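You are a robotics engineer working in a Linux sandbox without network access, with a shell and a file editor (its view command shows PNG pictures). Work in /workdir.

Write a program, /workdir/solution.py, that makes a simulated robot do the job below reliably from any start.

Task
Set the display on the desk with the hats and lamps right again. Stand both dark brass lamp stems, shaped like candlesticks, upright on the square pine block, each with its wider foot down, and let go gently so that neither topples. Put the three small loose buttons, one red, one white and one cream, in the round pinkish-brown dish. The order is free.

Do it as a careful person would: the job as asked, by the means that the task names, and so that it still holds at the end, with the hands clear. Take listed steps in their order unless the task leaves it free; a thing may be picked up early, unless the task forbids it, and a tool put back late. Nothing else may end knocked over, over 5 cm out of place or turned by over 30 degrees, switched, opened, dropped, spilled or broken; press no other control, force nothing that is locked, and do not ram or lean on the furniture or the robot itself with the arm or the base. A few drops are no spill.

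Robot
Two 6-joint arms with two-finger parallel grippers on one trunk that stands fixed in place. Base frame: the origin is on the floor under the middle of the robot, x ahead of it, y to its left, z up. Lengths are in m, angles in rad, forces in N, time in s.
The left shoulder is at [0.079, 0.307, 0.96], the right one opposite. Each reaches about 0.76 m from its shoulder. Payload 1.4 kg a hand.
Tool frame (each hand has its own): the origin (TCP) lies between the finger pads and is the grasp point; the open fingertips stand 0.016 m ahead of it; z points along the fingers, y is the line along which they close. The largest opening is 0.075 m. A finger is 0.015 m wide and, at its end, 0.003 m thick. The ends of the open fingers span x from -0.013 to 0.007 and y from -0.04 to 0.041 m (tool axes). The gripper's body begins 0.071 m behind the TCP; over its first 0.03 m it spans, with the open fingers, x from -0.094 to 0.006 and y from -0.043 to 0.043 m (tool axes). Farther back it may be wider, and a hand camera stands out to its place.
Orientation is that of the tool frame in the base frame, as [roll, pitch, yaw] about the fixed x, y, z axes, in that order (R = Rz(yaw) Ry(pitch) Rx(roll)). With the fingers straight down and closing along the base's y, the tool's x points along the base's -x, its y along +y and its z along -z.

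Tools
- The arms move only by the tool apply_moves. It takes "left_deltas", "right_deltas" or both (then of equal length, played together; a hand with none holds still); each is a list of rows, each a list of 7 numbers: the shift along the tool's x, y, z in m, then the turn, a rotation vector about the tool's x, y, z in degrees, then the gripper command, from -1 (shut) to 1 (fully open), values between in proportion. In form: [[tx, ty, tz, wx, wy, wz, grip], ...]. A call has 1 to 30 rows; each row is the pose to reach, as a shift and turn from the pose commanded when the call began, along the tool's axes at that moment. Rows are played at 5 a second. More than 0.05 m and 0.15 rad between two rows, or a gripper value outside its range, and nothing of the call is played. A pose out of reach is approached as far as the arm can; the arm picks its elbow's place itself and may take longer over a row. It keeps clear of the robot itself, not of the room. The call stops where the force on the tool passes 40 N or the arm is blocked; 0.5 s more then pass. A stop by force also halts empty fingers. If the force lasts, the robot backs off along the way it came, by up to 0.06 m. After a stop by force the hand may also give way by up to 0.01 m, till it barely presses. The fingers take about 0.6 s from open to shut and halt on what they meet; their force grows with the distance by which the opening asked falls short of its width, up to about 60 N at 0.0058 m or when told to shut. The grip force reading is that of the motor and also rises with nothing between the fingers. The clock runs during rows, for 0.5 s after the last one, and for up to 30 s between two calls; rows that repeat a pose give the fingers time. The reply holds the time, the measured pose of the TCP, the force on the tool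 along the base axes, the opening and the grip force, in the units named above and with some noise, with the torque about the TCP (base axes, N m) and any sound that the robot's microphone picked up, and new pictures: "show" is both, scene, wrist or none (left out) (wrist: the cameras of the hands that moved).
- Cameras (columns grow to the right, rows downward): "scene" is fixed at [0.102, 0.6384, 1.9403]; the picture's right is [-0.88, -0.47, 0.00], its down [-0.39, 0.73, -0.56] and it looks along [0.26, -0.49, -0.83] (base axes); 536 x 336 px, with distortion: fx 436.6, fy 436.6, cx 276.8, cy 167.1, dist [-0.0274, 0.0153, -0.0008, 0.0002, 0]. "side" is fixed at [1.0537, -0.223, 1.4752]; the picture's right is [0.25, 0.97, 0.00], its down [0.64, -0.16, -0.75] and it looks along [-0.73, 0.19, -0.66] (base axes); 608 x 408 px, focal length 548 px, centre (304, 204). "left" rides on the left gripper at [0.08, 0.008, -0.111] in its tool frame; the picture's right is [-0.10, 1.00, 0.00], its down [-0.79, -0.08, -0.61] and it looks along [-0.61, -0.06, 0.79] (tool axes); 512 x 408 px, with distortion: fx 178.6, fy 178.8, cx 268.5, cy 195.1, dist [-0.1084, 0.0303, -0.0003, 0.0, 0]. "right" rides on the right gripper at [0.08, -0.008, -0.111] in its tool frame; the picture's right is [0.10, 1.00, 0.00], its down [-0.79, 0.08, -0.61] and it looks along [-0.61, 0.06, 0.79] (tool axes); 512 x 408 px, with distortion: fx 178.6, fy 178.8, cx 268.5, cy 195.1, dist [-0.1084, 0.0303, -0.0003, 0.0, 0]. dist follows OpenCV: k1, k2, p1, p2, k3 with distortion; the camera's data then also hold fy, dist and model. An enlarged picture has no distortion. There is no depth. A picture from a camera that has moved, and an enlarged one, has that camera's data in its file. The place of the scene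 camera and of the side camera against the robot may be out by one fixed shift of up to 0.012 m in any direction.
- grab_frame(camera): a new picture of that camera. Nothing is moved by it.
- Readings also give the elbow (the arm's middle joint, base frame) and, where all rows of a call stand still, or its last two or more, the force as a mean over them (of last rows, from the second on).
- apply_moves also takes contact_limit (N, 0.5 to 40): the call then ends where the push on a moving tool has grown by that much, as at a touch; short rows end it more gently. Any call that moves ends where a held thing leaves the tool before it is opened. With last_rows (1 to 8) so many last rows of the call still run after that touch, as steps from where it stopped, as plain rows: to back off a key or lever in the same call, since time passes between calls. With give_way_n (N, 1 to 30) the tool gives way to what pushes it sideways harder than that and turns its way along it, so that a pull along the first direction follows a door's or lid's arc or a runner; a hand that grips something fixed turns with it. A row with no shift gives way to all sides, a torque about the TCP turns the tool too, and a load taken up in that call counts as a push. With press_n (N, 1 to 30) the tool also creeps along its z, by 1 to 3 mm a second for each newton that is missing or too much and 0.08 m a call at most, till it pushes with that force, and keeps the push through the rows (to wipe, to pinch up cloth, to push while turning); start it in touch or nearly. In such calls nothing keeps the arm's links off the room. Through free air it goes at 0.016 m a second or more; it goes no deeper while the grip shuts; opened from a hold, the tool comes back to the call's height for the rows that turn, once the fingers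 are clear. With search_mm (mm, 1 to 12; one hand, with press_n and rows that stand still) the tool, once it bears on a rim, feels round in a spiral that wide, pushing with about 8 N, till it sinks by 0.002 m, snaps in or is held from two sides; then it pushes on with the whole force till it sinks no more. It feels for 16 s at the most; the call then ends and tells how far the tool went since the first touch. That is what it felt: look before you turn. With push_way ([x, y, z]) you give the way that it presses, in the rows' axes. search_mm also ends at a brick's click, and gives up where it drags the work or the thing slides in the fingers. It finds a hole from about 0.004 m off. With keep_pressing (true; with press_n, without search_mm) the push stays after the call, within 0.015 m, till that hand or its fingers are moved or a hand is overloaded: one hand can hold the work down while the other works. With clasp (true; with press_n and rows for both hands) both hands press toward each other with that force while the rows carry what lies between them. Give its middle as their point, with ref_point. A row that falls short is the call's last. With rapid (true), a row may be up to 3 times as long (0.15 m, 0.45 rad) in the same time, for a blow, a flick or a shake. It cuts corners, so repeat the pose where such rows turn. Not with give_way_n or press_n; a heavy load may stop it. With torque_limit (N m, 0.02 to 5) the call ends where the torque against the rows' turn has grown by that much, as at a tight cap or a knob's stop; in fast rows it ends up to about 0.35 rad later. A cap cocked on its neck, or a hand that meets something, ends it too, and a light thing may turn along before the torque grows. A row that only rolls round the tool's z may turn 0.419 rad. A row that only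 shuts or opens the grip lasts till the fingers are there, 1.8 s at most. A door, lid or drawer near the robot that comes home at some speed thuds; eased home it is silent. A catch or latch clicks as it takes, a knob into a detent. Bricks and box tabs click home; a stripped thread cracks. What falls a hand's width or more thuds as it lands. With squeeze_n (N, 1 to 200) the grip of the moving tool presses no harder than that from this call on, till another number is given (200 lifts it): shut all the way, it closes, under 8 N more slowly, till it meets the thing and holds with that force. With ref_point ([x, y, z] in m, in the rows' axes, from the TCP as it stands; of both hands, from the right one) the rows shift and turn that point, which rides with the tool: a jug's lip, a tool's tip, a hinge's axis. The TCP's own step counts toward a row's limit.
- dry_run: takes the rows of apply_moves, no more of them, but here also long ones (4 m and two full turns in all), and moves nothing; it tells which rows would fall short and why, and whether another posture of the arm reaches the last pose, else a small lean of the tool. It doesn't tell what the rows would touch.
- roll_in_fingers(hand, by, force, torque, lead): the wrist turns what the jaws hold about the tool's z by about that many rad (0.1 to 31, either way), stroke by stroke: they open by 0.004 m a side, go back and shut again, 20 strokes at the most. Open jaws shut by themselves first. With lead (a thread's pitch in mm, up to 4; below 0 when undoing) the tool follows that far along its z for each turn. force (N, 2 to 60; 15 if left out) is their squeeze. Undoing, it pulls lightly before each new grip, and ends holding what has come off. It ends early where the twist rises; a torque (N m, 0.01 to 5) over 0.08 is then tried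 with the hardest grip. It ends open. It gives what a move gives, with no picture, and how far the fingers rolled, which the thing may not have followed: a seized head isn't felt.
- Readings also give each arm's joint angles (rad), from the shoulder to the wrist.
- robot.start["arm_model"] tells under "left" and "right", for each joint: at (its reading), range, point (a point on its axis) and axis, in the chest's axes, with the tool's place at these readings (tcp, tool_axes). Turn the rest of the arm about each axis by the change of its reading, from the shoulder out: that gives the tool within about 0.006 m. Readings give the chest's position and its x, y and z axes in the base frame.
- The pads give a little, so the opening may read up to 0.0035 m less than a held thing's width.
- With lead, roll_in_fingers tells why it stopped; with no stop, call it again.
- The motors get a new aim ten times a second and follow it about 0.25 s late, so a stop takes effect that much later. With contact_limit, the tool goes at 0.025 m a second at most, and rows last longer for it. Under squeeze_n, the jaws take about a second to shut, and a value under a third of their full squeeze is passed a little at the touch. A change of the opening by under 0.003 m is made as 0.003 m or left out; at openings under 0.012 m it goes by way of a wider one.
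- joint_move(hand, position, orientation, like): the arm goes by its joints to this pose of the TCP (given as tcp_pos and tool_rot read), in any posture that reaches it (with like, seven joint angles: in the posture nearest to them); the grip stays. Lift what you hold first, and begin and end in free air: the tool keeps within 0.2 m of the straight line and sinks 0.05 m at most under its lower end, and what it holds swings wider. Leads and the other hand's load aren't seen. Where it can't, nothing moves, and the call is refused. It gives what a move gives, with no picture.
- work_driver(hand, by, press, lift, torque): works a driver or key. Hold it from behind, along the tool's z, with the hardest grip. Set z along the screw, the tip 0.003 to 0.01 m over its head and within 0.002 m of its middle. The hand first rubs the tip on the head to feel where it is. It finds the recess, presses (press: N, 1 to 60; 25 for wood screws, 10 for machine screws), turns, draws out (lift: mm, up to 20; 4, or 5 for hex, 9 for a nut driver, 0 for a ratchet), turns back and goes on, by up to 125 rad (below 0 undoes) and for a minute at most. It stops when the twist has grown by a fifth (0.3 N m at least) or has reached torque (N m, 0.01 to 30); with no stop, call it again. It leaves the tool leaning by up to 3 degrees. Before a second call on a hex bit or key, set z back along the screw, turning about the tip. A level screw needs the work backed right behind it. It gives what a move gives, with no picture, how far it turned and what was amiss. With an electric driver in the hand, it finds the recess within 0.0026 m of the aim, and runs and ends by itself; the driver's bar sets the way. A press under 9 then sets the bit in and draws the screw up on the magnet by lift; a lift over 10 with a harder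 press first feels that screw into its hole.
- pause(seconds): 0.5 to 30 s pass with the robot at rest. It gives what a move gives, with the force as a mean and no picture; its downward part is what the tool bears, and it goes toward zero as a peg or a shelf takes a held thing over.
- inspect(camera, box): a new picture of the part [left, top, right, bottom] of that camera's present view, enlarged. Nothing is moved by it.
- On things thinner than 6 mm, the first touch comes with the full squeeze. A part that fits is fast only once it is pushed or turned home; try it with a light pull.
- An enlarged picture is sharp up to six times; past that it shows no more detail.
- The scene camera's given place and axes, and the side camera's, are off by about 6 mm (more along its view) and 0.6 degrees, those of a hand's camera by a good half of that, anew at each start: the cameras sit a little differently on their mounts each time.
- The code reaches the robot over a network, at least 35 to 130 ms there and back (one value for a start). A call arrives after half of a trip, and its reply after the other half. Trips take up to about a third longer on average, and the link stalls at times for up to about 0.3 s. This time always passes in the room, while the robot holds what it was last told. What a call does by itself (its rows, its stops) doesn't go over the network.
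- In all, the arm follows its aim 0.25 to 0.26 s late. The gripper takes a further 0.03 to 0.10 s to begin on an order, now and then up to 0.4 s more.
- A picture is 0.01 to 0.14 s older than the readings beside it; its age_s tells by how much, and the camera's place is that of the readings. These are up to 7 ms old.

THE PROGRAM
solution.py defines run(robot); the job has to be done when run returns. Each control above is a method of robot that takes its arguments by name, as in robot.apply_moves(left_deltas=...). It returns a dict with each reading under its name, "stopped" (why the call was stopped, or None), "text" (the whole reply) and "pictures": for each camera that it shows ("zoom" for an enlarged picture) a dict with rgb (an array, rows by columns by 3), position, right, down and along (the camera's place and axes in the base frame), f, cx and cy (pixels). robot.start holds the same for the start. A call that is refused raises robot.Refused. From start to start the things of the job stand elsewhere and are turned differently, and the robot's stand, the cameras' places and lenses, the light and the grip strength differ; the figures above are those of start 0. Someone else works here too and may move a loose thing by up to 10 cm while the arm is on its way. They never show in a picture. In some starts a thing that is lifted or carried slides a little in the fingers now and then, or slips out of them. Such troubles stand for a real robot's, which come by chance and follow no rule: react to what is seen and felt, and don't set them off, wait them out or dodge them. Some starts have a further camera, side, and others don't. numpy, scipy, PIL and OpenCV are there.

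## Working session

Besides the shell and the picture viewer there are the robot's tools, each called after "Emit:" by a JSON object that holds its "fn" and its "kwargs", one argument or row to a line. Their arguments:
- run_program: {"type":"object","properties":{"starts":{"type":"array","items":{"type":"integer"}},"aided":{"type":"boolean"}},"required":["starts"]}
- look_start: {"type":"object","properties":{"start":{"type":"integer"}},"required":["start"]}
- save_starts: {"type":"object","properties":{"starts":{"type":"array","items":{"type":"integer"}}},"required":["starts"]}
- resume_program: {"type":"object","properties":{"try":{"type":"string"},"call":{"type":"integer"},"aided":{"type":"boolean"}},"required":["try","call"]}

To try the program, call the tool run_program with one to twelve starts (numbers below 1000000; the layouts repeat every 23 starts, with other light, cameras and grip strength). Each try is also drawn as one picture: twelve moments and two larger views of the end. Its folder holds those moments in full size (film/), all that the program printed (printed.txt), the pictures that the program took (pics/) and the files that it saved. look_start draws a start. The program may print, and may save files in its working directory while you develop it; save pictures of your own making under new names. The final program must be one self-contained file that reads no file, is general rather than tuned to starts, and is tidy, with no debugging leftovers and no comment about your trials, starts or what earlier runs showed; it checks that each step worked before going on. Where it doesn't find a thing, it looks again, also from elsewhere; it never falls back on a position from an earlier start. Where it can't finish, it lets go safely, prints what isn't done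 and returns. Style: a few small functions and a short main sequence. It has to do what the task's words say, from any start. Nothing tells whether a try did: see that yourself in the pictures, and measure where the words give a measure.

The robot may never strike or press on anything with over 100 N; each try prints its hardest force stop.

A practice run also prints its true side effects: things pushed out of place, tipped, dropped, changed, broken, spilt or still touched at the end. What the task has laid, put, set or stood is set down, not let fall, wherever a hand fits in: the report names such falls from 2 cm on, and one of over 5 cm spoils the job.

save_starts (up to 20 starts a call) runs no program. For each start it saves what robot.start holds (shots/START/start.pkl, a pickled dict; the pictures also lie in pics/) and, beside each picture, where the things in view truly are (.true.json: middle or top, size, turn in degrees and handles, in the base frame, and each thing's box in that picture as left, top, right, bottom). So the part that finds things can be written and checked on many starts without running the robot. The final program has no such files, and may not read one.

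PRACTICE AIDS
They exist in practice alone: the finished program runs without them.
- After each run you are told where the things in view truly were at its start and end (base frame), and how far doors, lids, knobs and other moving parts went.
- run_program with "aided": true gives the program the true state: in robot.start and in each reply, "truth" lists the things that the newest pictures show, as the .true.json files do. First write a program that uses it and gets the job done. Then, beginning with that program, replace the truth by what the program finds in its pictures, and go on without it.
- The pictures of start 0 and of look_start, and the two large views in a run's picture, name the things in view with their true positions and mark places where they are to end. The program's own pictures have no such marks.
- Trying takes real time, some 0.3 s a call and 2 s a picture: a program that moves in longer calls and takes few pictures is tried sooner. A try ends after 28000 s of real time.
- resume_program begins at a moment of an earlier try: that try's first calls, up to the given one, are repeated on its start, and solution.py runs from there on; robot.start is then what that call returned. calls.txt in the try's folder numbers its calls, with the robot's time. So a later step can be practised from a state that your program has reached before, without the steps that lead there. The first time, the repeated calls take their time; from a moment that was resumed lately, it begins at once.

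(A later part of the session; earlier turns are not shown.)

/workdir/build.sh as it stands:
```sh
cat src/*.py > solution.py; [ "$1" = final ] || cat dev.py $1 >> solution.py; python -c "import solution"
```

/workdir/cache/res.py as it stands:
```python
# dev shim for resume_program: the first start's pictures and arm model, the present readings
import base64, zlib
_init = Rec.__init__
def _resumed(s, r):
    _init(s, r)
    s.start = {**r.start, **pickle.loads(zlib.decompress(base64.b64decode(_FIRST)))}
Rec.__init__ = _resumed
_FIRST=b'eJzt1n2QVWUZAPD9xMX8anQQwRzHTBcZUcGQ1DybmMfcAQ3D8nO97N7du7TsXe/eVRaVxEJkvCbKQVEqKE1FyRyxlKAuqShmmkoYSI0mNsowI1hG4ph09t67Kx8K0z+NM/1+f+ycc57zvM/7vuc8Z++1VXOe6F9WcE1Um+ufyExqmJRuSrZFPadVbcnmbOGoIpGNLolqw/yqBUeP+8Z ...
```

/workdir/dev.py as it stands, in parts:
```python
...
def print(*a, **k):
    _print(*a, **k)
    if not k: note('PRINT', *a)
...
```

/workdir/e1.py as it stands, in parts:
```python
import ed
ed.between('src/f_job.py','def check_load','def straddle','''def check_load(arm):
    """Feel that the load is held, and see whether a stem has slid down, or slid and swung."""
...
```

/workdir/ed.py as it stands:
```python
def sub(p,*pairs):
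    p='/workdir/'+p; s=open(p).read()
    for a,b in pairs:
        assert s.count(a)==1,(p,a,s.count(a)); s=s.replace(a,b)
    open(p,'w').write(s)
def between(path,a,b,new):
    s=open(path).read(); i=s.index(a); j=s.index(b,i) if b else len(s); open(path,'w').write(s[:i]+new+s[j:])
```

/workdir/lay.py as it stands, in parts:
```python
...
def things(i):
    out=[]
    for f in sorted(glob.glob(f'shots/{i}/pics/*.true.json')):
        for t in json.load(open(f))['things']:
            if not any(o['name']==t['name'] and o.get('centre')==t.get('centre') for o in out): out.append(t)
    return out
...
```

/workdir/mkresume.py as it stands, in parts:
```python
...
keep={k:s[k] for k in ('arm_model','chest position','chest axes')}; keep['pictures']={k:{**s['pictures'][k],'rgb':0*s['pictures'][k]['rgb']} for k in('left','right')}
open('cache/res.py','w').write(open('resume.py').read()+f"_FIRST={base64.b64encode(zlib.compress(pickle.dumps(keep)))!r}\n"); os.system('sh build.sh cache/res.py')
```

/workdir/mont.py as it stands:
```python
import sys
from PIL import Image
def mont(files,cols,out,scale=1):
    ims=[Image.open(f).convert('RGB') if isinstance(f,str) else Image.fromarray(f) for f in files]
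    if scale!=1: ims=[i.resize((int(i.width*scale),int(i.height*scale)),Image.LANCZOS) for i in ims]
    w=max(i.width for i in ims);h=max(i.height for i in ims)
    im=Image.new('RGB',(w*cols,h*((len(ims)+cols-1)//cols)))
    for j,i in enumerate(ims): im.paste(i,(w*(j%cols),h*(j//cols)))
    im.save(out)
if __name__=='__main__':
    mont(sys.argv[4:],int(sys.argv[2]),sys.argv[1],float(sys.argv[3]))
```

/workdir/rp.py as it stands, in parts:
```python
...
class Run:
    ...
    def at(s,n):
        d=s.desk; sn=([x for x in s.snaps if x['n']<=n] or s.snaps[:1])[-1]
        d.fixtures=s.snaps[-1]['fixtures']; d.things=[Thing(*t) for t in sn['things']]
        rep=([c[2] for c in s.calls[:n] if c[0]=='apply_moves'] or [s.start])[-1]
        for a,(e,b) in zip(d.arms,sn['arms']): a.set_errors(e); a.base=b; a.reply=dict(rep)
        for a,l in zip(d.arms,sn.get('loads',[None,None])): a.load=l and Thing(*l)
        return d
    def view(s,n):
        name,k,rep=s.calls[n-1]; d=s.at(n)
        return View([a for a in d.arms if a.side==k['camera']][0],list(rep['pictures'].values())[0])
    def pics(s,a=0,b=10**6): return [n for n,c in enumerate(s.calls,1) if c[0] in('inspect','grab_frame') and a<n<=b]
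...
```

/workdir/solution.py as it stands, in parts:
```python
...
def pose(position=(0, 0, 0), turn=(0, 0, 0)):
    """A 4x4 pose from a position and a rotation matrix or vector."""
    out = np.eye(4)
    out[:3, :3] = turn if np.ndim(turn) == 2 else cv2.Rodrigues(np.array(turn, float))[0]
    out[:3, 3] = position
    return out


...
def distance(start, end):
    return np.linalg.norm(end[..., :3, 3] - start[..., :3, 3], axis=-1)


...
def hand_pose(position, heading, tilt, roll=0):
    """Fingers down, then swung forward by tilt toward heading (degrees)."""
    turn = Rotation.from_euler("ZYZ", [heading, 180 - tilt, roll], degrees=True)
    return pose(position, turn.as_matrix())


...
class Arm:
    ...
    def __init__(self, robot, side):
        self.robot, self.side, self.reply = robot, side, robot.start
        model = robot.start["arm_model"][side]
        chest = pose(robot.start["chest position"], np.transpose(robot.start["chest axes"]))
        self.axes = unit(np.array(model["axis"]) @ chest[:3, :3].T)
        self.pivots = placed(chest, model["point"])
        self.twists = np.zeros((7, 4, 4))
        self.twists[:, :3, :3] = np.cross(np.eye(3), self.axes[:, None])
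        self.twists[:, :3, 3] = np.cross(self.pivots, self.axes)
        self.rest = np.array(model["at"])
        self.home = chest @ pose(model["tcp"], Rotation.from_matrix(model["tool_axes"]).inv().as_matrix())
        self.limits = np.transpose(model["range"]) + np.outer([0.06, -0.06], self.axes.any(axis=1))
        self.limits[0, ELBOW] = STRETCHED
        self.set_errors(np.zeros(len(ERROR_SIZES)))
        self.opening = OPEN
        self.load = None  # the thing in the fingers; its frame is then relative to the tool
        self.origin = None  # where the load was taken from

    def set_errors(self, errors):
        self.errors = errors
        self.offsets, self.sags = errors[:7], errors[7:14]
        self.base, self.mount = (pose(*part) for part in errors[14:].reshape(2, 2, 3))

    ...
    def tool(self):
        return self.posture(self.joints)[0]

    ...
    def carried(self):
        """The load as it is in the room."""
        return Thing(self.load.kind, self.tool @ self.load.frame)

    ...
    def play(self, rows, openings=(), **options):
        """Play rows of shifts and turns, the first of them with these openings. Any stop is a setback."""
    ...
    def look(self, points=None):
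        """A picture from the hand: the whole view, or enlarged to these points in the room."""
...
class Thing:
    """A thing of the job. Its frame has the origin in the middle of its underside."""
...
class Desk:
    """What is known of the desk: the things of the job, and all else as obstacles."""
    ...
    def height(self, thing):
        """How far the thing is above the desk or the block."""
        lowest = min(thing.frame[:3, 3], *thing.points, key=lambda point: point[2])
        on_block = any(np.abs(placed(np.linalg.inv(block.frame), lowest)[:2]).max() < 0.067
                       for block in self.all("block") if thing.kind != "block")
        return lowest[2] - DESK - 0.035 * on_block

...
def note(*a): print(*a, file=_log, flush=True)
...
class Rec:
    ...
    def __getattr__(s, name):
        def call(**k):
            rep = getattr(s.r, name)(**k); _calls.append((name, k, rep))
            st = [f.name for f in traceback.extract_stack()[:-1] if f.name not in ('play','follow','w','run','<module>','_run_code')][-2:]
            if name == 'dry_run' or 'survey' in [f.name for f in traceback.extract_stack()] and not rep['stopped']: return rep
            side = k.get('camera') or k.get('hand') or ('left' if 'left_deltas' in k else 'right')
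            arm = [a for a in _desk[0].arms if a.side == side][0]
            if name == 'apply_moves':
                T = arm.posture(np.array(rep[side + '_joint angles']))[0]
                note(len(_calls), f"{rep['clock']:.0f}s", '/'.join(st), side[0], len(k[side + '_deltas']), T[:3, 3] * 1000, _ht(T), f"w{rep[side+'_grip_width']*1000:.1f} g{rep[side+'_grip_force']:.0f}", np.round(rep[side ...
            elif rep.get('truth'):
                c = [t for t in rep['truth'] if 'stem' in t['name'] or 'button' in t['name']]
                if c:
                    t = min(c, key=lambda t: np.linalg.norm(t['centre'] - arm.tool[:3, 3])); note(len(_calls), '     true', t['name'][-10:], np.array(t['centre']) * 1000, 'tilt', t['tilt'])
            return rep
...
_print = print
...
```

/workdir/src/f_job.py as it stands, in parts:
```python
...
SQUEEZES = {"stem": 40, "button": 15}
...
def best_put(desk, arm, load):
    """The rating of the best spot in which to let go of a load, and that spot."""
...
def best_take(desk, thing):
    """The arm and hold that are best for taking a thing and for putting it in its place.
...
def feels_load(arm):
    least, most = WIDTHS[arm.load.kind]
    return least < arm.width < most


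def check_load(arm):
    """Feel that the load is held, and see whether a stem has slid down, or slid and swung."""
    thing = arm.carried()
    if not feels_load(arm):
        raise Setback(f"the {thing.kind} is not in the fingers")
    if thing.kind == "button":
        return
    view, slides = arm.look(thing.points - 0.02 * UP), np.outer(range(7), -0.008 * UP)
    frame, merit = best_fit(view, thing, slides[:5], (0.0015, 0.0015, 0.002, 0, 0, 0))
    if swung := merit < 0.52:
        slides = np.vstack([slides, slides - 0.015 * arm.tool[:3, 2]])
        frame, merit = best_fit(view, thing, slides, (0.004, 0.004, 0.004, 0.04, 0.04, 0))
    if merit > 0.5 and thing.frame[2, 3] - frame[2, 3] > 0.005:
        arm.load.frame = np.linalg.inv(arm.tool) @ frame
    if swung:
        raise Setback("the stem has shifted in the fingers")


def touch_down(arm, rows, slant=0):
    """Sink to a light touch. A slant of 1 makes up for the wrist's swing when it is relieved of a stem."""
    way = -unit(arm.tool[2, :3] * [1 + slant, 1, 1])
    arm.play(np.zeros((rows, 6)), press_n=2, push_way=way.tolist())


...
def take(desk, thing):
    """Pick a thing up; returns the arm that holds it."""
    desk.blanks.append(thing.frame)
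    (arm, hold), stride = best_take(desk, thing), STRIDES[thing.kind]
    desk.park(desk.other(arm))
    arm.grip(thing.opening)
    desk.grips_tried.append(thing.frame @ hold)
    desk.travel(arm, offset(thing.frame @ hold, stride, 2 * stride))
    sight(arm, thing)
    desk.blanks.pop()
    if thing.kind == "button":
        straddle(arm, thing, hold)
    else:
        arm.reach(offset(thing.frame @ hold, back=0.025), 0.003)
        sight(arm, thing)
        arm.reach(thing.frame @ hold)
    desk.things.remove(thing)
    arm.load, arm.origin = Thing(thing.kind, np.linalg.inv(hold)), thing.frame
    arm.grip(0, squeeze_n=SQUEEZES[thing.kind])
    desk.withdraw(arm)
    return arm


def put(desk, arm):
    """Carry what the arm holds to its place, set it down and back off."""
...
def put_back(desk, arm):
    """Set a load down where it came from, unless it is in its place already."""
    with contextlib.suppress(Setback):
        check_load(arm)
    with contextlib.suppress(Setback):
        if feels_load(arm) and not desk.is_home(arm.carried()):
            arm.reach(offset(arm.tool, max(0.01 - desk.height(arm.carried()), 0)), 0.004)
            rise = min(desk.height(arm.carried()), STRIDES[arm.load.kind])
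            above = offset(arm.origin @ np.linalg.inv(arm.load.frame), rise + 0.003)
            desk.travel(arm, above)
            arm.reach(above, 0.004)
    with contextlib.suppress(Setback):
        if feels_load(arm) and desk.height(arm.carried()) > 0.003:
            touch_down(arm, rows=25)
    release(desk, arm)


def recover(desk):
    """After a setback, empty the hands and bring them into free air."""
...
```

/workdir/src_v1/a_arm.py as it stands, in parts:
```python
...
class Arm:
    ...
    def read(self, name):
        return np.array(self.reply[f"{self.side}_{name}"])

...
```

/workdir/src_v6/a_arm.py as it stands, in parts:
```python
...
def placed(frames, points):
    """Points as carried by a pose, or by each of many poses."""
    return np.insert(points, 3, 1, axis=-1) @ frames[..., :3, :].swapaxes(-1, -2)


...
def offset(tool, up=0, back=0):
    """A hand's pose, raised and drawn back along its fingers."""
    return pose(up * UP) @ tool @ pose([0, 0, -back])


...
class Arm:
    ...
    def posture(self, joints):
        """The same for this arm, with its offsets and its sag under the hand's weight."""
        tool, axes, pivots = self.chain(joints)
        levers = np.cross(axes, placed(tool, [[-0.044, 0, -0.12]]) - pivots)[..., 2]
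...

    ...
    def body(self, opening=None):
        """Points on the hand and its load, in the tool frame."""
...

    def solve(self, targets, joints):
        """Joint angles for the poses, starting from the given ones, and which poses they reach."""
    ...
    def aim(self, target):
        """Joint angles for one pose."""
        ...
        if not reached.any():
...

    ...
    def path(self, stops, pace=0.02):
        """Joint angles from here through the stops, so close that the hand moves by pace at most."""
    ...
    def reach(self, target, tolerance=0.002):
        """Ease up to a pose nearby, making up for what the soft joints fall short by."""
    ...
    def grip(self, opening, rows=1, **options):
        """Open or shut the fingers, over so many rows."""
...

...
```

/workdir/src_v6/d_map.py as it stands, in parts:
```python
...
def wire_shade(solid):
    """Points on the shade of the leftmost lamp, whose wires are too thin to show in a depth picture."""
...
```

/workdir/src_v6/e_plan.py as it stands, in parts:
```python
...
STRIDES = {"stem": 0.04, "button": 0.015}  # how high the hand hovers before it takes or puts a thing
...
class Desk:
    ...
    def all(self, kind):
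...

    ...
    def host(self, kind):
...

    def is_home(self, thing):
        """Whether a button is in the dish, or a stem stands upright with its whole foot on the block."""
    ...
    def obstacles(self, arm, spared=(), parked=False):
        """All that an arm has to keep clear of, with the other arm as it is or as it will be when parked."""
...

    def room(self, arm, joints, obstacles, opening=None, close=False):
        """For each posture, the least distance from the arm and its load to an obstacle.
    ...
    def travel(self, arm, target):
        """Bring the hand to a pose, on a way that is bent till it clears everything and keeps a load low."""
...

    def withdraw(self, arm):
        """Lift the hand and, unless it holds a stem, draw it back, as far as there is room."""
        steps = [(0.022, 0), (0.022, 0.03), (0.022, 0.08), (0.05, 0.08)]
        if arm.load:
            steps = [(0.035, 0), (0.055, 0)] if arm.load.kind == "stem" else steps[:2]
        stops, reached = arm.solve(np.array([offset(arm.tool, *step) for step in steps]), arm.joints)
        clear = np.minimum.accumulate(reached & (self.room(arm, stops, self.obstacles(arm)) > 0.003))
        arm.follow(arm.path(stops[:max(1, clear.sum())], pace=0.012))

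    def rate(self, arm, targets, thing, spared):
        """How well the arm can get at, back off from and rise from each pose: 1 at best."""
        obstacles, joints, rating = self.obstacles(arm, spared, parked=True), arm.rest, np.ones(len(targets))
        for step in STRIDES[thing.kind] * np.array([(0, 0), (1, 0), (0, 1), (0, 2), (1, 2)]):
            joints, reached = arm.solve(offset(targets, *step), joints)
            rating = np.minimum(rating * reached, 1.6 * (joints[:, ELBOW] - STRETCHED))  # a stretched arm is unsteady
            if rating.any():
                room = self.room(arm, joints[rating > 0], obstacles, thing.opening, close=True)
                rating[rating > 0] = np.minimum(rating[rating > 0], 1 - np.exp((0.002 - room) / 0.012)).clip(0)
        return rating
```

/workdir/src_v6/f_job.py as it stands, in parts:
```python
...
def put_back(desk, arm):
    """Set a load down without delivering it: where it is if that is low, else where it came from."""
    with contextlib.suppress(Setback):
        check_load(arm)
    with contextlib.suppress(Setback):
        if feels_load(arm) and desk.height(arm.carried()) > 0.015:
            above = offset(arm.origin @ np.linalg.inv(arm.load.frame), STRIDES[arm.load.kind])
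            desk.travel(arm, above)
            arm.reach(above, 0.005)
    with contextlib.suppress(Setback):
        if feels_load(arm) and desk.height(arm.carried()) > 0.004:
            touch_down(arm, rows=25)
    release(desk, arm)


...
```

```bash
cd /workdir && export OMP_NUM_THREADS=1; python - <<'EOF'
from ed import *
sub('src/f_job.py',
('''        if feels_load(arm) and (drop := desk.height(arm.carried())) > 0.003:
            touch_down(arm, rows=min(4 + int(drop / 0.003), 30), slant=arm.load.kind == "stem" and drop < 0.015)
''','''        if feels_load(arm) and desk.height(arm.carried()) > 0.003:
            touch_down(arm, rows=25)
'''))
EOF
cat > mkslip.py <<'EOF'
"""builds solution.py that only runs recover() from logged slips: mkslip.py RUN:call ..."""
from rp import *
import base64,zlib
cases=[]
for a in sys.argv[1:]:
    run,n=a.split(':'); n=int(n); r=Run('runs/'+run); s=r.start
    keep={k:s[k] for k in ('arm_model','chest position','chest axes')}; keep['pictures']={k:{**s['pictures'][k],'rgb':0*s['pictures'][k]['rgb']} for k in('left','right')}
    g=max(i for i in range(1,n) if 'squeeze_n' in r.calls[i-1][1]); i=int('left_deltas' in r.calls[g-1][1]); d=r.at(g); arm=d.arms[i]
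    load=np.linalg.inv(hand_pose([0,0,.14],0,50)@pose([.045,0,.04])); origin=arm.tool@load
    cases.append(dict(keep=keep,i=i,load=load,origin=origin,key=r.calls[n-1][2]['right_joint angles']+r.calls[n-1][2]['left_joint angles'],fixtures=np.float32(d.fixtures),arms=[(x.errors,x.base) for x in d.arms],things=[(t.kind,t.frame) for t in d.things if distance(t.frame,origin)>.02]))
open('cache/res.py','w').write(f'''
import base64, zlib
_CASES=pickle.loads(zlib.decompress(base64.b64decode({base64.b64encode(zlib.compress(pickle.dumps(cases)))!r})))
def _run(robot):
    c=min(_CASES,key=lambda c:np.abs(np.array(c['key'])-(robot.start['right_joint angles']+robot.start['left_joint angles'])).sum())
    robot.start={{**robot.start,**c['keep']}}; d=Desk(robot); d.fixtures=c['fixtures']; d.things=[Thing(*t) for t in c['things']]
    for a,(e,b) in zip(d.arms,c['arms']): a.set_errors(e); a.base=b
    arm=d.arms[c['i']]; arm.load=Thing('stem',c['load']); arm.origin=c['origin']; arm.opening=0; note('origin',c['origin'][:3,3]*1000)
    recover(d); arm.play(np.zeros((8,6))); arm.look(Thing('stem',c['origin']).points)
    _print(open('log.txt').read().replace('  ',' '))
'''); os.system('sh build.sh cache/res.py')
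EOF
python mkslip.py 017_start67:222 015_start102:61 015_start103:90 016_start59:60 016_start67:62; ls -la solution.py
```

```text
-rw-r--r-- 1 agent agent 486937 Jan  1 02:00 solution.py
```

Emit:
{"fn": "resume_program", "kwargs": {
  "try": "016_start59",
  "call": 60,
  "aided": true
}}

```text
start 59: the program ran to its end; ended at 134 s after 7 calls; force stops 0; side effects: none; picture: runs/018_start59/film.png
truly, at the start (base frame, m): tarnished brass stem middle [0.624, 0.187, 0.832], turned -19.0 degrees; pine lamp plinth middle [0.491, 0.032, 0.777], turned -135.0 degrees; tarnished brass stem middle [0.462, -0.171, 0.832], turned 113.0 degrees; red button middle [0.537, -0.283, 0.762], turned -118.0 degrees; pin dish middle [0.525, -0.097, 0.772], turned -135.0 degrees; white button middle [0.604, -0.161, 0.762], turned -56.0 degrees; cream button middle [0.509, -0.243, 0.762], turned -43.0 degrees; needle book middle [0.403, -0.092, 0.767], turned -125.0 degrees; candle bulb middle [0.689, -0.038, 1.107], turned -135.0 degrees; sketch pad middle [0.382, -0.608, 0.959], turned -127.0 degrees
truly, at the end (base frame, m): tarnished brass stem middle [0.624, 0.187, 0.832], turned -19.0 degrees; pine lamp plinth middle [0.491, 0.032, 0.777], turned -135.0 degrees; tarnished brass stem middle [0.429, -0.178, 0.832], turned 113.0 degrees; red button middle [0.537, -0.283, 0.762], turned -118.0 degrees; pin dish middle [0.525, -0.097, 0.772], turned -135.0 degrees; white button middle [0.604, -0.161, 0.762], turned -56.0 degrees; cream button middle [0.509, -0.243, 0.762], turned -43.0 degrees; needle book middle [0.403, -0.092, 0.767], turned -125.0 degrees; candle bulb middle [0.689, -0.038, 1.107], turned -135.0 degrees; tapered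 stone lamp middle [0.689, -0.038, 0.912], turned -135.0 degrees; black felt cloche middle [0.714, -0.262, 0.835], turned -135.0 degrees; sketch pad middle [0.382, -0.608, 0.959], turned -127.0 degrees
truly, parts that move: desk drawer three slides from 0 (shut) to 287 (open) mm: 0 at the start, 0 to 0 on the way, 0 at the end
origin [ 462.2 -167.6 759.3]
1   true brass stem [ 444. -176. 833.] tilt 2
  best_fit check_load stem shift [ -0.6 -0.6 -13.7] m0.36 (0s)
  best_fit check_load stem shift [-13.7 -0.7 -41.7] m0.71 (0s)
2 126s put_back/reach r 2 [ 451.2 -170.5 881.1] h18 t46.2 l0.1 w27.7 g34 [ 4 2 -4] 
3 126s put_back/reach r 2 [ 450.6 -170.7 882.9] h18 t46.1 l0.2 w27.7 g35 [ 0 -1 -6] 
4 128s release/grip r 8 [ 448.8 -171.3 880.9] h18 t45.5 l0.2 w34.7 g0 [ 0 -1 -1] 
5 132s release/withdraw r 14 [ 405.4 -184.1 1001.9] h18 t45.4 l0.1 w67.7 g0 [ 0 0 -2] 
6 134s _run_module_as_main/_run r 8 [ 405.4 -184.1 1001.9] h18 t45.4 l0.1 w67.7 g0 [ 1 0 -2] 
7   true brass stem [ 429. -178. 832.] tilt 0
```

```bash
cd /workdir && export OMP_NUM_THREADS=1; python - <<'EOF'
from ed import *
sub('src/f_job.py',
('''            arm.reach(offset(arm.tool, max(0.01 - desk.height(arm.carried()), 0)), 0.004)
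            rise = min(desk.height(arm.carried()), STRIDES[arm.load.kind])
            above = offset(arm.origin @ np.linalg.inv(arm.load.frame), rise + 0.003)
''','''            above = offset(arm.origin @ np.linalg.inv(arm.load.frame), desk.height(arm.carried()).clip(0.022, 0.04))
'''),('arm.reach(above, 0.004)','arm.reach(above, 0.005)'))
EOF
python mkslip.py 017_start67:222 015_start102:61 015_start103:90 016_start59:60 016_start67:62
```

```text
(no output)
```

Emit:
{"fn": "resume_program", "kwargs": {
  "try": "016_start59",
  "call": 60,
  "aided": true
}}

```text
start 59: the program ran to its end; ended at 142 s after 9 calls; force stops 0; side effects: none; picture: runs/019_start59/film.png
truly, at the start (base frame, m): tarnished brass stem middle [0.624, 0.187, 0.832], turned -19.0 degrees; pine lamp plinth middle [0.491, 0.032, 0.777], turned -135.0 degrees; tarnished brass stem middle [0.462, -0.171, 0.832], turned 113.0 degrees; red button middle [0.537, -0.283, 0.762], turned -118.0 degrees; pin dish middle [0.525, -0.097, 0.772], turned -135.0 degrees; white button middle [0.604, -0.161, 0.762], turned -56.0 degrees; cream button middle [0.509, -0.243, 0.762], turned -43.0 degrees; needle book middle [0.403, -0.092, 0.767], turned -125.0 degrees; candle bulb middle [0.689, -0.038, 1.107], turned -135.0 degrees; sketch pad middle [0.382, -0.608, 0.959], turned -127.0 degrees
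truly, at the end (base frame, m): tarnished brass stem middle [0.624, 0.187, 0.832], turned -19.0 degrees; pine lamp plinth middle [0.491, 0.032, 0.777], turned -135.0 degrees; tarnished brass stem middle [0.474, -0.168, 0.832], turned 114.0 degrees; red button middle [0.537, -0.283, 0.762], turned -118.0 degrees; pin dish middle [0.525, -0.097, 0.772], turned -135.0 degrees; white button middle [0.604, -0.161, 0.762], turned -56.0 degrees; cream button middle [0.509, -0.243, 0.762], turned -43.0 degrees; needle book middle [0.403, -0.092, 0.767], turned -125.0 degrees; tapered stone lamp middle [0.689, -0.038, 0.912], turned -135.0 degrees; black felt cloche middle [0.714, -0.262, 0.835], turned -135.0 degrees; candle bulb middle [0.689, -0.038, 1.107], turned -135.0 degrees; sketch pad middle [0.382, -0.608, 0.959], turned -127.0 degrees
truly, parts that move: desk drawer three slides from 0 (shut) to 287 (open) mm: 0 at the start, 0 to 0 on the way, 0 at the end
origin [ 462.2 -167.6 759.3]
1   true brass stem [ 444. -176. 833.] tilt 2
  best_fit check_load stem shift [ -0.5 -0.3 -13.6] m0.36 (0s)
  best_fit check_load stem shift [-13.8 -0.7 -41.7] m0.70 (0s)
2 126s put_back/travel r 5 [ 467.8 -164.9 894.5] h18 t47.0 l-1.9 w27.7 g34 [-1 -1 -1] 
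3 127s put_back/reach r 2 [ 470.2 -164.3 896.6] h18 t47.6 l-2.2 w27.7 g35 [-3 -2 -3] 
4 128s put_back/reach r 2 [ 477. -161.9 903.8] h18 t49.1 l-2.1 w27.7 g35 [-4 -2 -2] 
  reach miss [ 0.5 -0.2 0.7] [ 0.  0.1 -0. ] (6s)
5 134s put_back/touch_down r 25 [ 488.8 -156.4 882.1] h18 t52.3 l-2.2 w27.5 g34 [-1 0 3] 
6 137s release/grip r 8 [ 488.4 -156.2 881.7] h18 t52.2 l-2.2 w67.5 g0 [0 1 0] 
7 140s release/withdraw r 14 [ 428.7 -174.8 970.8] h18 t51.9 l-2.4 w67.5 g0 [ 0 1 -2] 
8 142s _run_module_as_main/_run r 8 [ 428.7 -174.8 970.8] h18 t51.9 l-2.4 w67.5 g0 [ 1 0 -1] 
9   true brass stem [ 474. -168. 832.] tilt 0
```

Emit:
{"fn": "resume_program", "kwargs": {
  "try": "017_start67",
  "call": 222,
  "aided": true
}}

```text
start 67: the program ran to its end; ended at 609 s after 6 calls; force stops 0; side effects: dull stem2 tipped; dull stem2 on the floor; dull stem2 was dropped, not set down; picture: runs/020_start67/film.png
truly, at the start (base frame, m): tarnished brass stem middle [0.595, 0.151, 0.832], turned 92.0 degrees; pine lamp plinth middle [0.514, 0.056, 0.777], turned 54.0 degrees; tarnished brass stem middle [0.417, -0.245, 0.832], turned -127.0 degrees; red button middle [0.545, -0.239, 0.762], turned 170.0 degrees; pin dish middle [0.49, -0.132, 0.772], turned -135.0 degrees; white button middle [0.58, -0.212, 0.762], turned -153.0 degrees; cream button middle [0.472, -0.272, 0.762], turned 17.0 degrees; needle book middle [0.368, -0.127, 0.767], turned -125.0 degrees; sketch pad middle [0.347, -0.643, 0.959], turned -127.0 degrees; black felt cloche middle [0.679, -0.297, 0.835], turned -135.0 degrees; candle bulb middle [0.653, -0.073, 1.107], turned -135.0 degrees; tapered stone lamp middle [0.653, -0.073, 0.912], turned -135.0 degrees
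truly, at the end (base frame, m): tarnished brass stem middle [0.557, 0.059, 0.867], turned 17.0 degrees; pine lamp plinth middle [0.514, 0.056, 0.777], turned 54.0 degrees; tarnished brass stem middle [0.086, -0.664, 0.017], turned 138.0 degrees; red button middle [0.545, -0.239, 0.762], turned 170.0 degrees; pin dish middle [0.49, -0.132, 0.772], turned -135.0 degrees; white button middle [0.58, -0.212, 0.762], turned -153.0 degrees; cream button middle [0.529, -0.204, 0.762], turned 16.0 degrees; needle book middle [0.368, -0.127, 0.767], turned -125.0 degrees; candle bulb middle [0.653, -0.073, 1.107], turned -135.0 degrees; black felt cloche middle [0.679, -0.297, 0.835], turned -135.0 degrees; tapered stone lamp middle [0.653, -0.073, 0.912], turned -135.0 degrees; sketch pad middle [0.347, -0.643, 0.959], turned -127.0 degrees; yellow cloth roll middle [0.704, -0.513, 1.125], turned -135.0 degrees
truly, parts that move: desk drawer three slides from 0 (shut) to 287 (open) mm: 0 at the start, 0 to 0 on the way, 0 at the end; desk drawer two slides from 0 (shut) to 287 (open) mm: 0 at the start, 0 to 0 on the way, 0 at the end
origin [ 417.6 -243.1 759.7]
1   true brass stem [ 393. -248. 833.] tilt 2
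  best_fit check_load stem shift [ 0.1 -1.4 -24.1] m0.38 (0s)
  best_fit check_load stem shift [-12.4 -0.5 -39.9] m0.70 (0s)
2 600s put_back/travel r 5 [ 430.2 -243.7 902.5] h-12 t48.8 l-0.1 w0.0 g46 [ 0 -1 0] stopped in row 5 (right hand): the held thing left the tool; the commanded pose is now the measured one
3 603s release/grip r 8 [ 430.2 -243.7 902.5] h-12 t48.8 l-0.1 w68.0 g0 [0 1 0] 
4 607s release/withdraw r 14 [ 371.5 -232.2 999.9] h-12 t48.2 l-0.2 w68.0 g0 [ 0 -2 -3] 
5 609s _run_module_as_main/_run r 8 [ 371.9 -232.3 1000.7] h-12 t48.4 l-0.1 w68.0 g0 [ 0 -1 -3] 
6   true eam button [ 529. -204. 762.] tilt 0
```

Emit:
{"fn": "resume_program", "kwargs": {
  "try": "015_start102",
  "call": 61,
  "aided": true
}}

```text
start 102: the program ran to its end; ended at 144 s after 8 calls; force stops 0; side effects: none; picture: runs/021_start102/film.png
truly, at the start (base frame, m): tarnished brass stem middle [0.624, 0.197, 0.832], turned -69.0 degrees; pine lamp plinth middle [0.456, 0.067, 0.777], turned -135.0 degrees; tarnished brass stem middle [0.506, -0.18, 0.832], turned 53.0 degrees; red button middle [0.483, -0.255, 0.762], turned -46.0 degrees; pin dish middle [0.49, -0.062, 0.772], turned -135.0 degrees; white button middle [0.579, -0.125, 0.762], turned 117.0 degrees; cream button middle [0.54, -0.304, 0.762], turned -77.0 degrees; needle book middle [0.368, -0.057, 0.767], turned -125.0 degrees; sketch pad middle [0.346, -0.573, 0.959], turned -127.0 degrees; black felt cloche middle [0.679, -0.226, 0.835], turned -135.0 degrees; candle bulb middle [0.653, -0.003, 1.107], turned -135.0 degrees; tapered stone lamp middle [0.653, -0.003, 0.912], turned -135.0 degrees
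truly, at the end (base frame, m): tarnished brass stem middle [0.622, 0.195, 0.832], turned -69.0 degrees; pine lamp plinth middle [0.456, 0.067, 0.777], turned -135.0 degrees; tarnished brass stem middle [0.506, -0.18, 0.832], turned 53.0 degrees; red button middle [0.483, -0.255, 0.762], turned -46.0 degrees; pin dish middle [0.49, -0.062, 0.772], turned -135.0 degrees; white button middle [0.579, -0.125, 0.762], turned 117.0 degrees; cream button middle [0.54, -0.304, 0.762], turned -77.0 degrees; bare shade frame middle [0.74, 0.275, 1.061], turned -137.0 degrees; square white lamp middle [0.74, 0.274, 0.905], turned -135.0 degrees; tapered stone lamp middle [0.653, -0.003, 0.912], turned -135.0 degrees; candle bulb middle [0.653, -0.003, 1.107], turned -135.0 degrees; needle book middle [0.368, -0.057, 0.767], turned -125.0 degrees; desk drawer three middle [0.657, 0.074, 0.67], slid to 0.0 (shut 0.0, open 0.287); sketch pad middle [0.346, -0.573, 0.959], turned -127.0 degrees; straw cloche middle [0.919, 0.219, 0.808], turned -135.0 degrees; black felt cloche middle [0.679, -0.226, 0.835], turned -135.0 degrees
truly, parts that move: desk drawer three slides from 0 (shut) to 287 (open) mm: 0 at the start, 0 to 0 on the way, 0 at the end
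origin [625.6 188. 763.3]
1   true brass stem [606. 199. 833.] tilt 1
  best_fit check_load stem shift [-0.1 -0.4 0.9] m0.42 (0s)
  best_fit check_load stem shift [-12.4  4.8 -45.7] m0.79 (1s)
2 128s put_back/travel l 8 [638.6 184.8 898.7] h-12 t44.2 l-0.4 w26.0 g32 [-8 2 -3] 
3 129s put_back/reach l 2 [646.4 184.5 905.6] h-12 t45.3 l-0.4 w26.0 g33 [-7 1 -3] 
  reach miss [-1.  2.3 -4.1] [0.3 0.9 0.1] (2s)
4 135s put_back/touch_down l 25 [653.1 182.3 887.9] h-12 t47.5 l-0.3 w26.0 g32 [1 1 3] 
5 138s release/grip l 8 [654.4 181.4 888. ] h-12 t48.1 l-0.3 w68.0 g0 [1 0 1] 
6 141s release/withdraw l 15 [596.4 193.5 972.6] h-12 t46.7 l-0.4 w68.0 g0 [ 1 0 -2] 
7 143s _run_module_as_main/_run l 8 [596.4 193.5 972.6] h-12 t46.7 l-0.4 w68.0 g0 [ 1 0 -2] 
8   true brass stem [622. 195. 832.] tilt 0
```

```bash
cd /workdir && export OMP_NUM_THREADS=1; ls runs/020_start67/film runs/020_start67/pics; python - <<'EOF'
import cv2,numpy as np,glob
from mont import mont
ims=[cv2.imread(f)[...,::-1] for f in sorted(glob.glob('runs/020_start67/film/*'))[:4]]
ims+=[cv2.resize(cv2.imread(f)[::-1,::-1,::-1],ims[0].shape[1::-1]) for f in sorted(glob.glob('runs/020_start67/pics/*.png'))[-2:]]
mont([np.sqrt(i*255.).astype(np.uint8) for i in ims],3,'pics/m.png')
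EOF
```

```text
runs/020_start67/film:
00_0s.png
01_22s.png
02_43s.png
03_70s.png
04_117s.png
05_143s.png
06_178s.png
07_245s.png
08_305s.png
09_418s.png
10_542s.png
11_609s.png

runs/020_start67/pics:
257_zoom.json
257_zoom.png
263_zoom.json
263_zoom.png
```

View /workdir/pics/m.png

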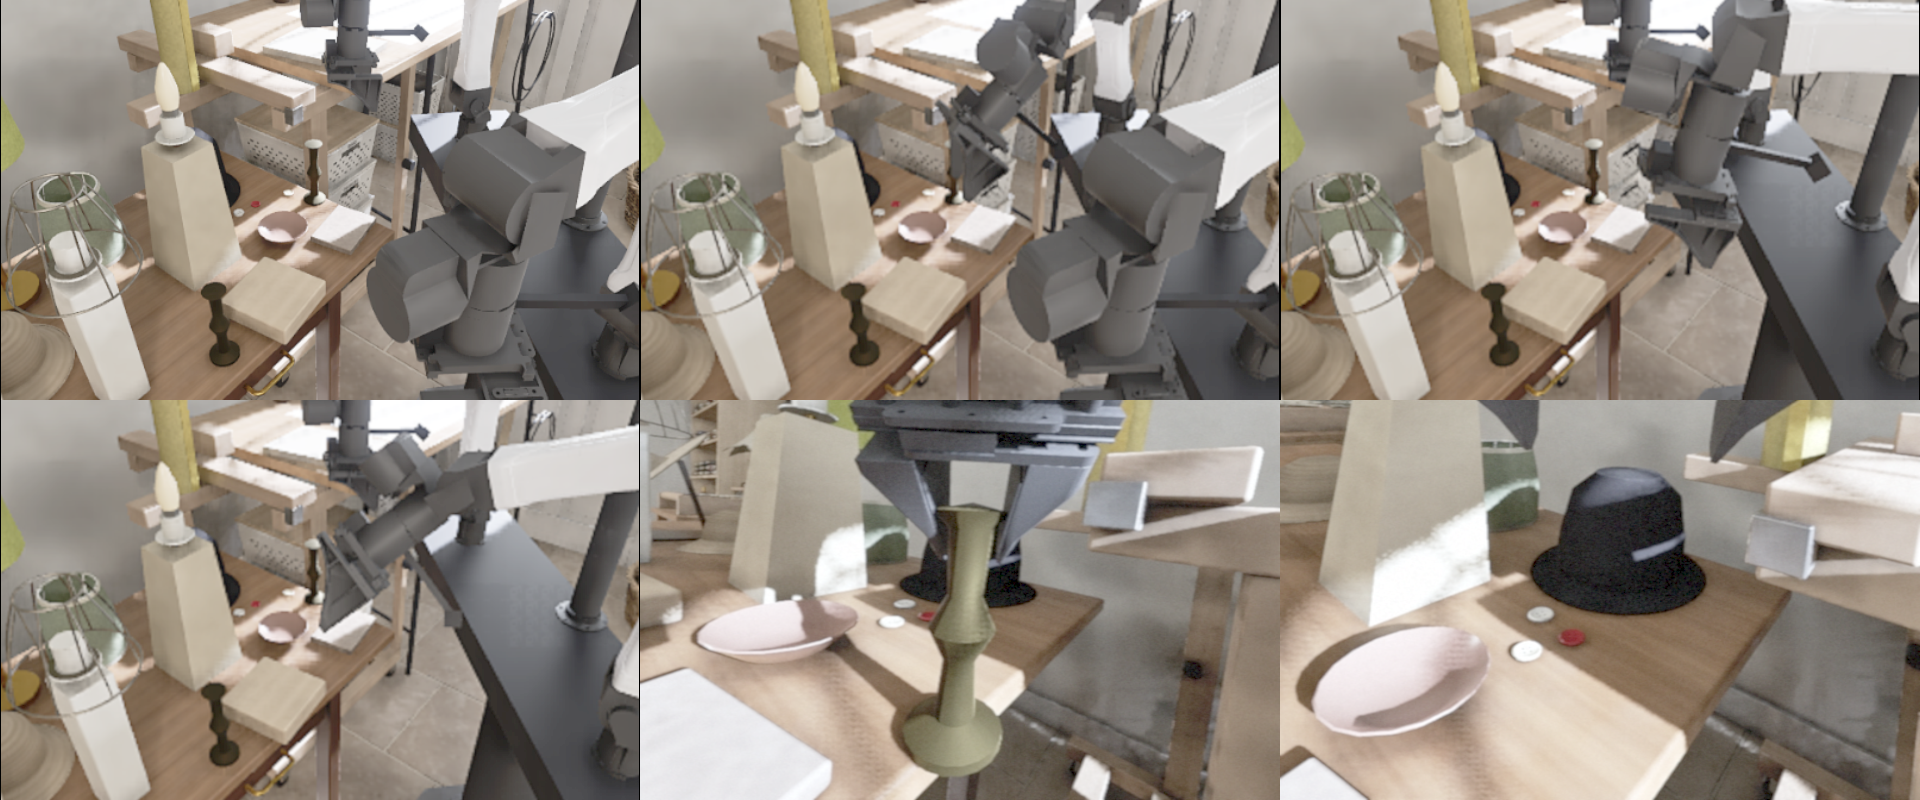

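```bash
cd /workdir && export OMP_NUM_THREADS=1; python - <<'EOF'
from ed import *
between('src/e_plan.py','    def withdraw(','    def rate(','''    def clear_stops(self, arm, targets, margin):
        """Joint angles for the first pose, and for the next ones as far as there is room."""
        stops, reached = arm.solve(np.array(targets), arm.joints)
        clear = np.minimum.accumulate(reached & (self.room(arm, stops, self.obstacles(arm)) > margin))
        return stops[:max(1, clear.sum())]

    def withdraw(self, arm):
        """Lift the hand and draw it back; with a load, only a little."""
        steps = [(0.022, 0), (0.022, 0.03), (0.022, 0.08), (0.05, 0.08)][:2 if arm.load else 4]
        arm.follow(arm.path(self.clear_stops(arm, [offset(arm.tool, *step) for step in steps], 0.003), pace=0.012))

    def hoist(self, arm):
        """Lift a stem and at the same time bring it in from the desk's edge."""
        targets = [pose([ahead, 0, 0.052]) @ arm.tool for ahead in (0, 0.008, 0.016, 0.024)]
        arm.follow(arm.path(self.clear_stops(arm, targets, 0.019)[-1:], pace=0.012))

''')
sub('src/f_job.py',
('''    arm.grip(0, squeeze_n=SQUEEZES[thing.kind])
    desk.withdraw(arm)
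''','''    arm.grip(0, squeeze_n=SQUEEZES[thing.kind])
    if thing.kind == "stem":
        desk.hoist(arm)
    else:
        desk.withdraw(arm)
'''),
('''        if feels_load(arm) and not desk.is_home(arm.carried()):
            above = offset(arm.origin @ np.linalg.inv(arm.load.frame), desk.height(arm.carried()).clip(0.022, 0.04))
''','''        thing = arm.carried()
        if feels_load(arm) and distance(thing.frame, arm.origin) > 0.02 and not desk.is_home(thing):
            above = offset(arm.origin @ np.linalg.inv(arm.load.frame), desk.height(thing).clip(0.022, 0.04))
'''))
EOF
cat > t75.py <<'EOF'
"""how far the hoist goes ahead, and whether the carry after it has a way"""
from rp import *
for run in sys.argv[1:]:
    r=Run(run); out=[]
    for side in (0,1):
        d=r.at(r.snaps[0]['n']); d.grips_tried=[]
        if '017' not in run: d.fixtures=np.vstack([d.fixtures,wire_shade(d.fixtures)])
        st=sorted(d.all('stem'),key=lambda t:t.frame[1,3])[side]; arm,h=best_take(d,st); P=[]
        def follow(path,arm=arm): P.append(path); arm.reply={**arm.reply,arm.side+'_joint angles':path[-1]}
        arm.follow=follow
        try:
            d.travel(arm,offset(st.frame@h,.04,.08)); n=len(P[-1]); follow([arm.aim(st.frame@h)]); arm.reply[arm.side+'_grip_width']=.034
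            d.things.remove(st); arm.load=Thing('stem',np.linalg.inv(h)); T=arm.tool; d.hoist(arm); fwd=(arm.tool-T)[0,3]
            low=d.obstacles(arm).query(placed(arm.posture(P[-1])[0],arm.body()))[0].min()
            spot=best_put(d,arm,arm.load)[1]; d.travel(arm,offset(d.host('stem').frame@spot@h,.04))
            out.append(f"{arm.side[0]} go{n} fwd{fwd*1000:.0f} room{low*1000:.0f} carry{len(P[-1])} top{(arm.posture(P[-1])[0][:,2,3].max()-T[2,3])*1000:.0f}")
        except Setback as e: out.append(str(e))
        arm.load=None
    print(run[5:],int(run.split('start')[1])%23,' | '.join(out),flush=True)
EOF
python t75.py runs/013_* runs/015_start10[0-3] > o1.txt 2>&1 & python t75.py runs/014_start{34,37,38,39,41} runs/016_start{46,48,49,52,58} > o2.txt 2>&1; wait; cat o1.txt o2.txt
```

```text
013_start1 1 r go12 fwd24 room35 carry12 top82 | l go18 fwd24 room28 carry6 top82
013_start13 13 r go12 fwd24 room21 carry13 top82 | l go22 fwd24 room22 carry12 top83
013_start17 17 r go14 fwd24 room35 carry15 top80 | l go19 fwd24 room40 carry10 top81
013_start19 19 r go12 fwd24 room22 carry17 top83 | l go24 fwd24 room20 carry14 top83
013_start20 20 r go13 fwd24 room52 carry15 top81 | l go20 fwd24 room41 carry11 top82
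013_start21 21 r go13 fwd24 room24 carry21 top82 | l go23 fwd24 room20 carry10 top81
013_start22 22 r go12 fwd24 room37 carry12 top81 | l go18 fwd24 room63 carry10 top83
013_start4 4 r go14 fwd24 room20 carry12 top80 | l go26 fwd16 room23 carry12 top85
013_start5 5 r go15 fwd24 room16 carry16 top81 | l go23 fwd24 room51 carry10 top82
013_start7 7 r go12 fwd24 room39 carry12 top81 | r go22 fwd24 room21 carry10 top82
015_start100 8 r go13 fwd24 room26 carry13 top80 | l go22 fwd24 room27 carry6 top82
015_start101 9 r go11 fwd24 room25 carry12 top81 | l go23 fwd24 room31 carry12 top82
015_start102 10 r go12 fwd24 room50 carry16 top80 | l go23 fwd16 room23 carry14 top83
015_start103 11 r go16 fwd24 room52 carry16 top82 | l go31 fwd-0 room10 carry22 top97
014_start34 11 r go12 fwd24 room57 carry16 top80 | l go31 fwd0 room9 carry19 top98
014_start37 14 l go35 fwd24 room36 carry25 top82 | l go24 fwd24 room21 carry17 top84
014_start38 15 r go14 fwd-0 room15 carry12 top79 | r go24 fwd24 room45 carry11 top83
014_start39 16 r go13 fwd24 room17 carry12 top81 | l go26 fwd24 room27 carry19 top82
014_start41 18 r go17 fwd24 room10 carry20 top82 | l go23 fwd24 room34 carry10 top83
016_start46 0 r go13 fwd24 room28 carry16 top81 | l go22 fwd24 room52 carry10 top82
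016_start48 2 r go12 fwd24 room25 carry16 top81 | l go18 fwd24 room37 carry6 top82
016_start49 3 r go12 fwd24 room30 carry15 top82 | l go18 fwd24 room55 carry10 top83
016_start52 6 r go13 fwd24 room22 carry12 top80 | l go20 fwd24 room34 carry6 top81
016_start58 12 r go14 fwd24 room21 carry12 top81 | l go22 fwd24 room22 carry12 top82
```

```bash
cd /workdir && export OMP_NUM_THREADS=1; sh build.sh final; awk 'length>120{print FNR": "length}' solution.py; rm -rf src_v7; cp -r src src_v7; wc -l solution.py; tail -5 solution.py
```

```text
1026 solution.py
            recover(desk)
        desk.take_stock(desk.survey(LOOKOUTS[attempt % 2::2], attempt))
        if not undone(desk):
            return
    print("Not done: only", " and ".join(undone(desk)))
```

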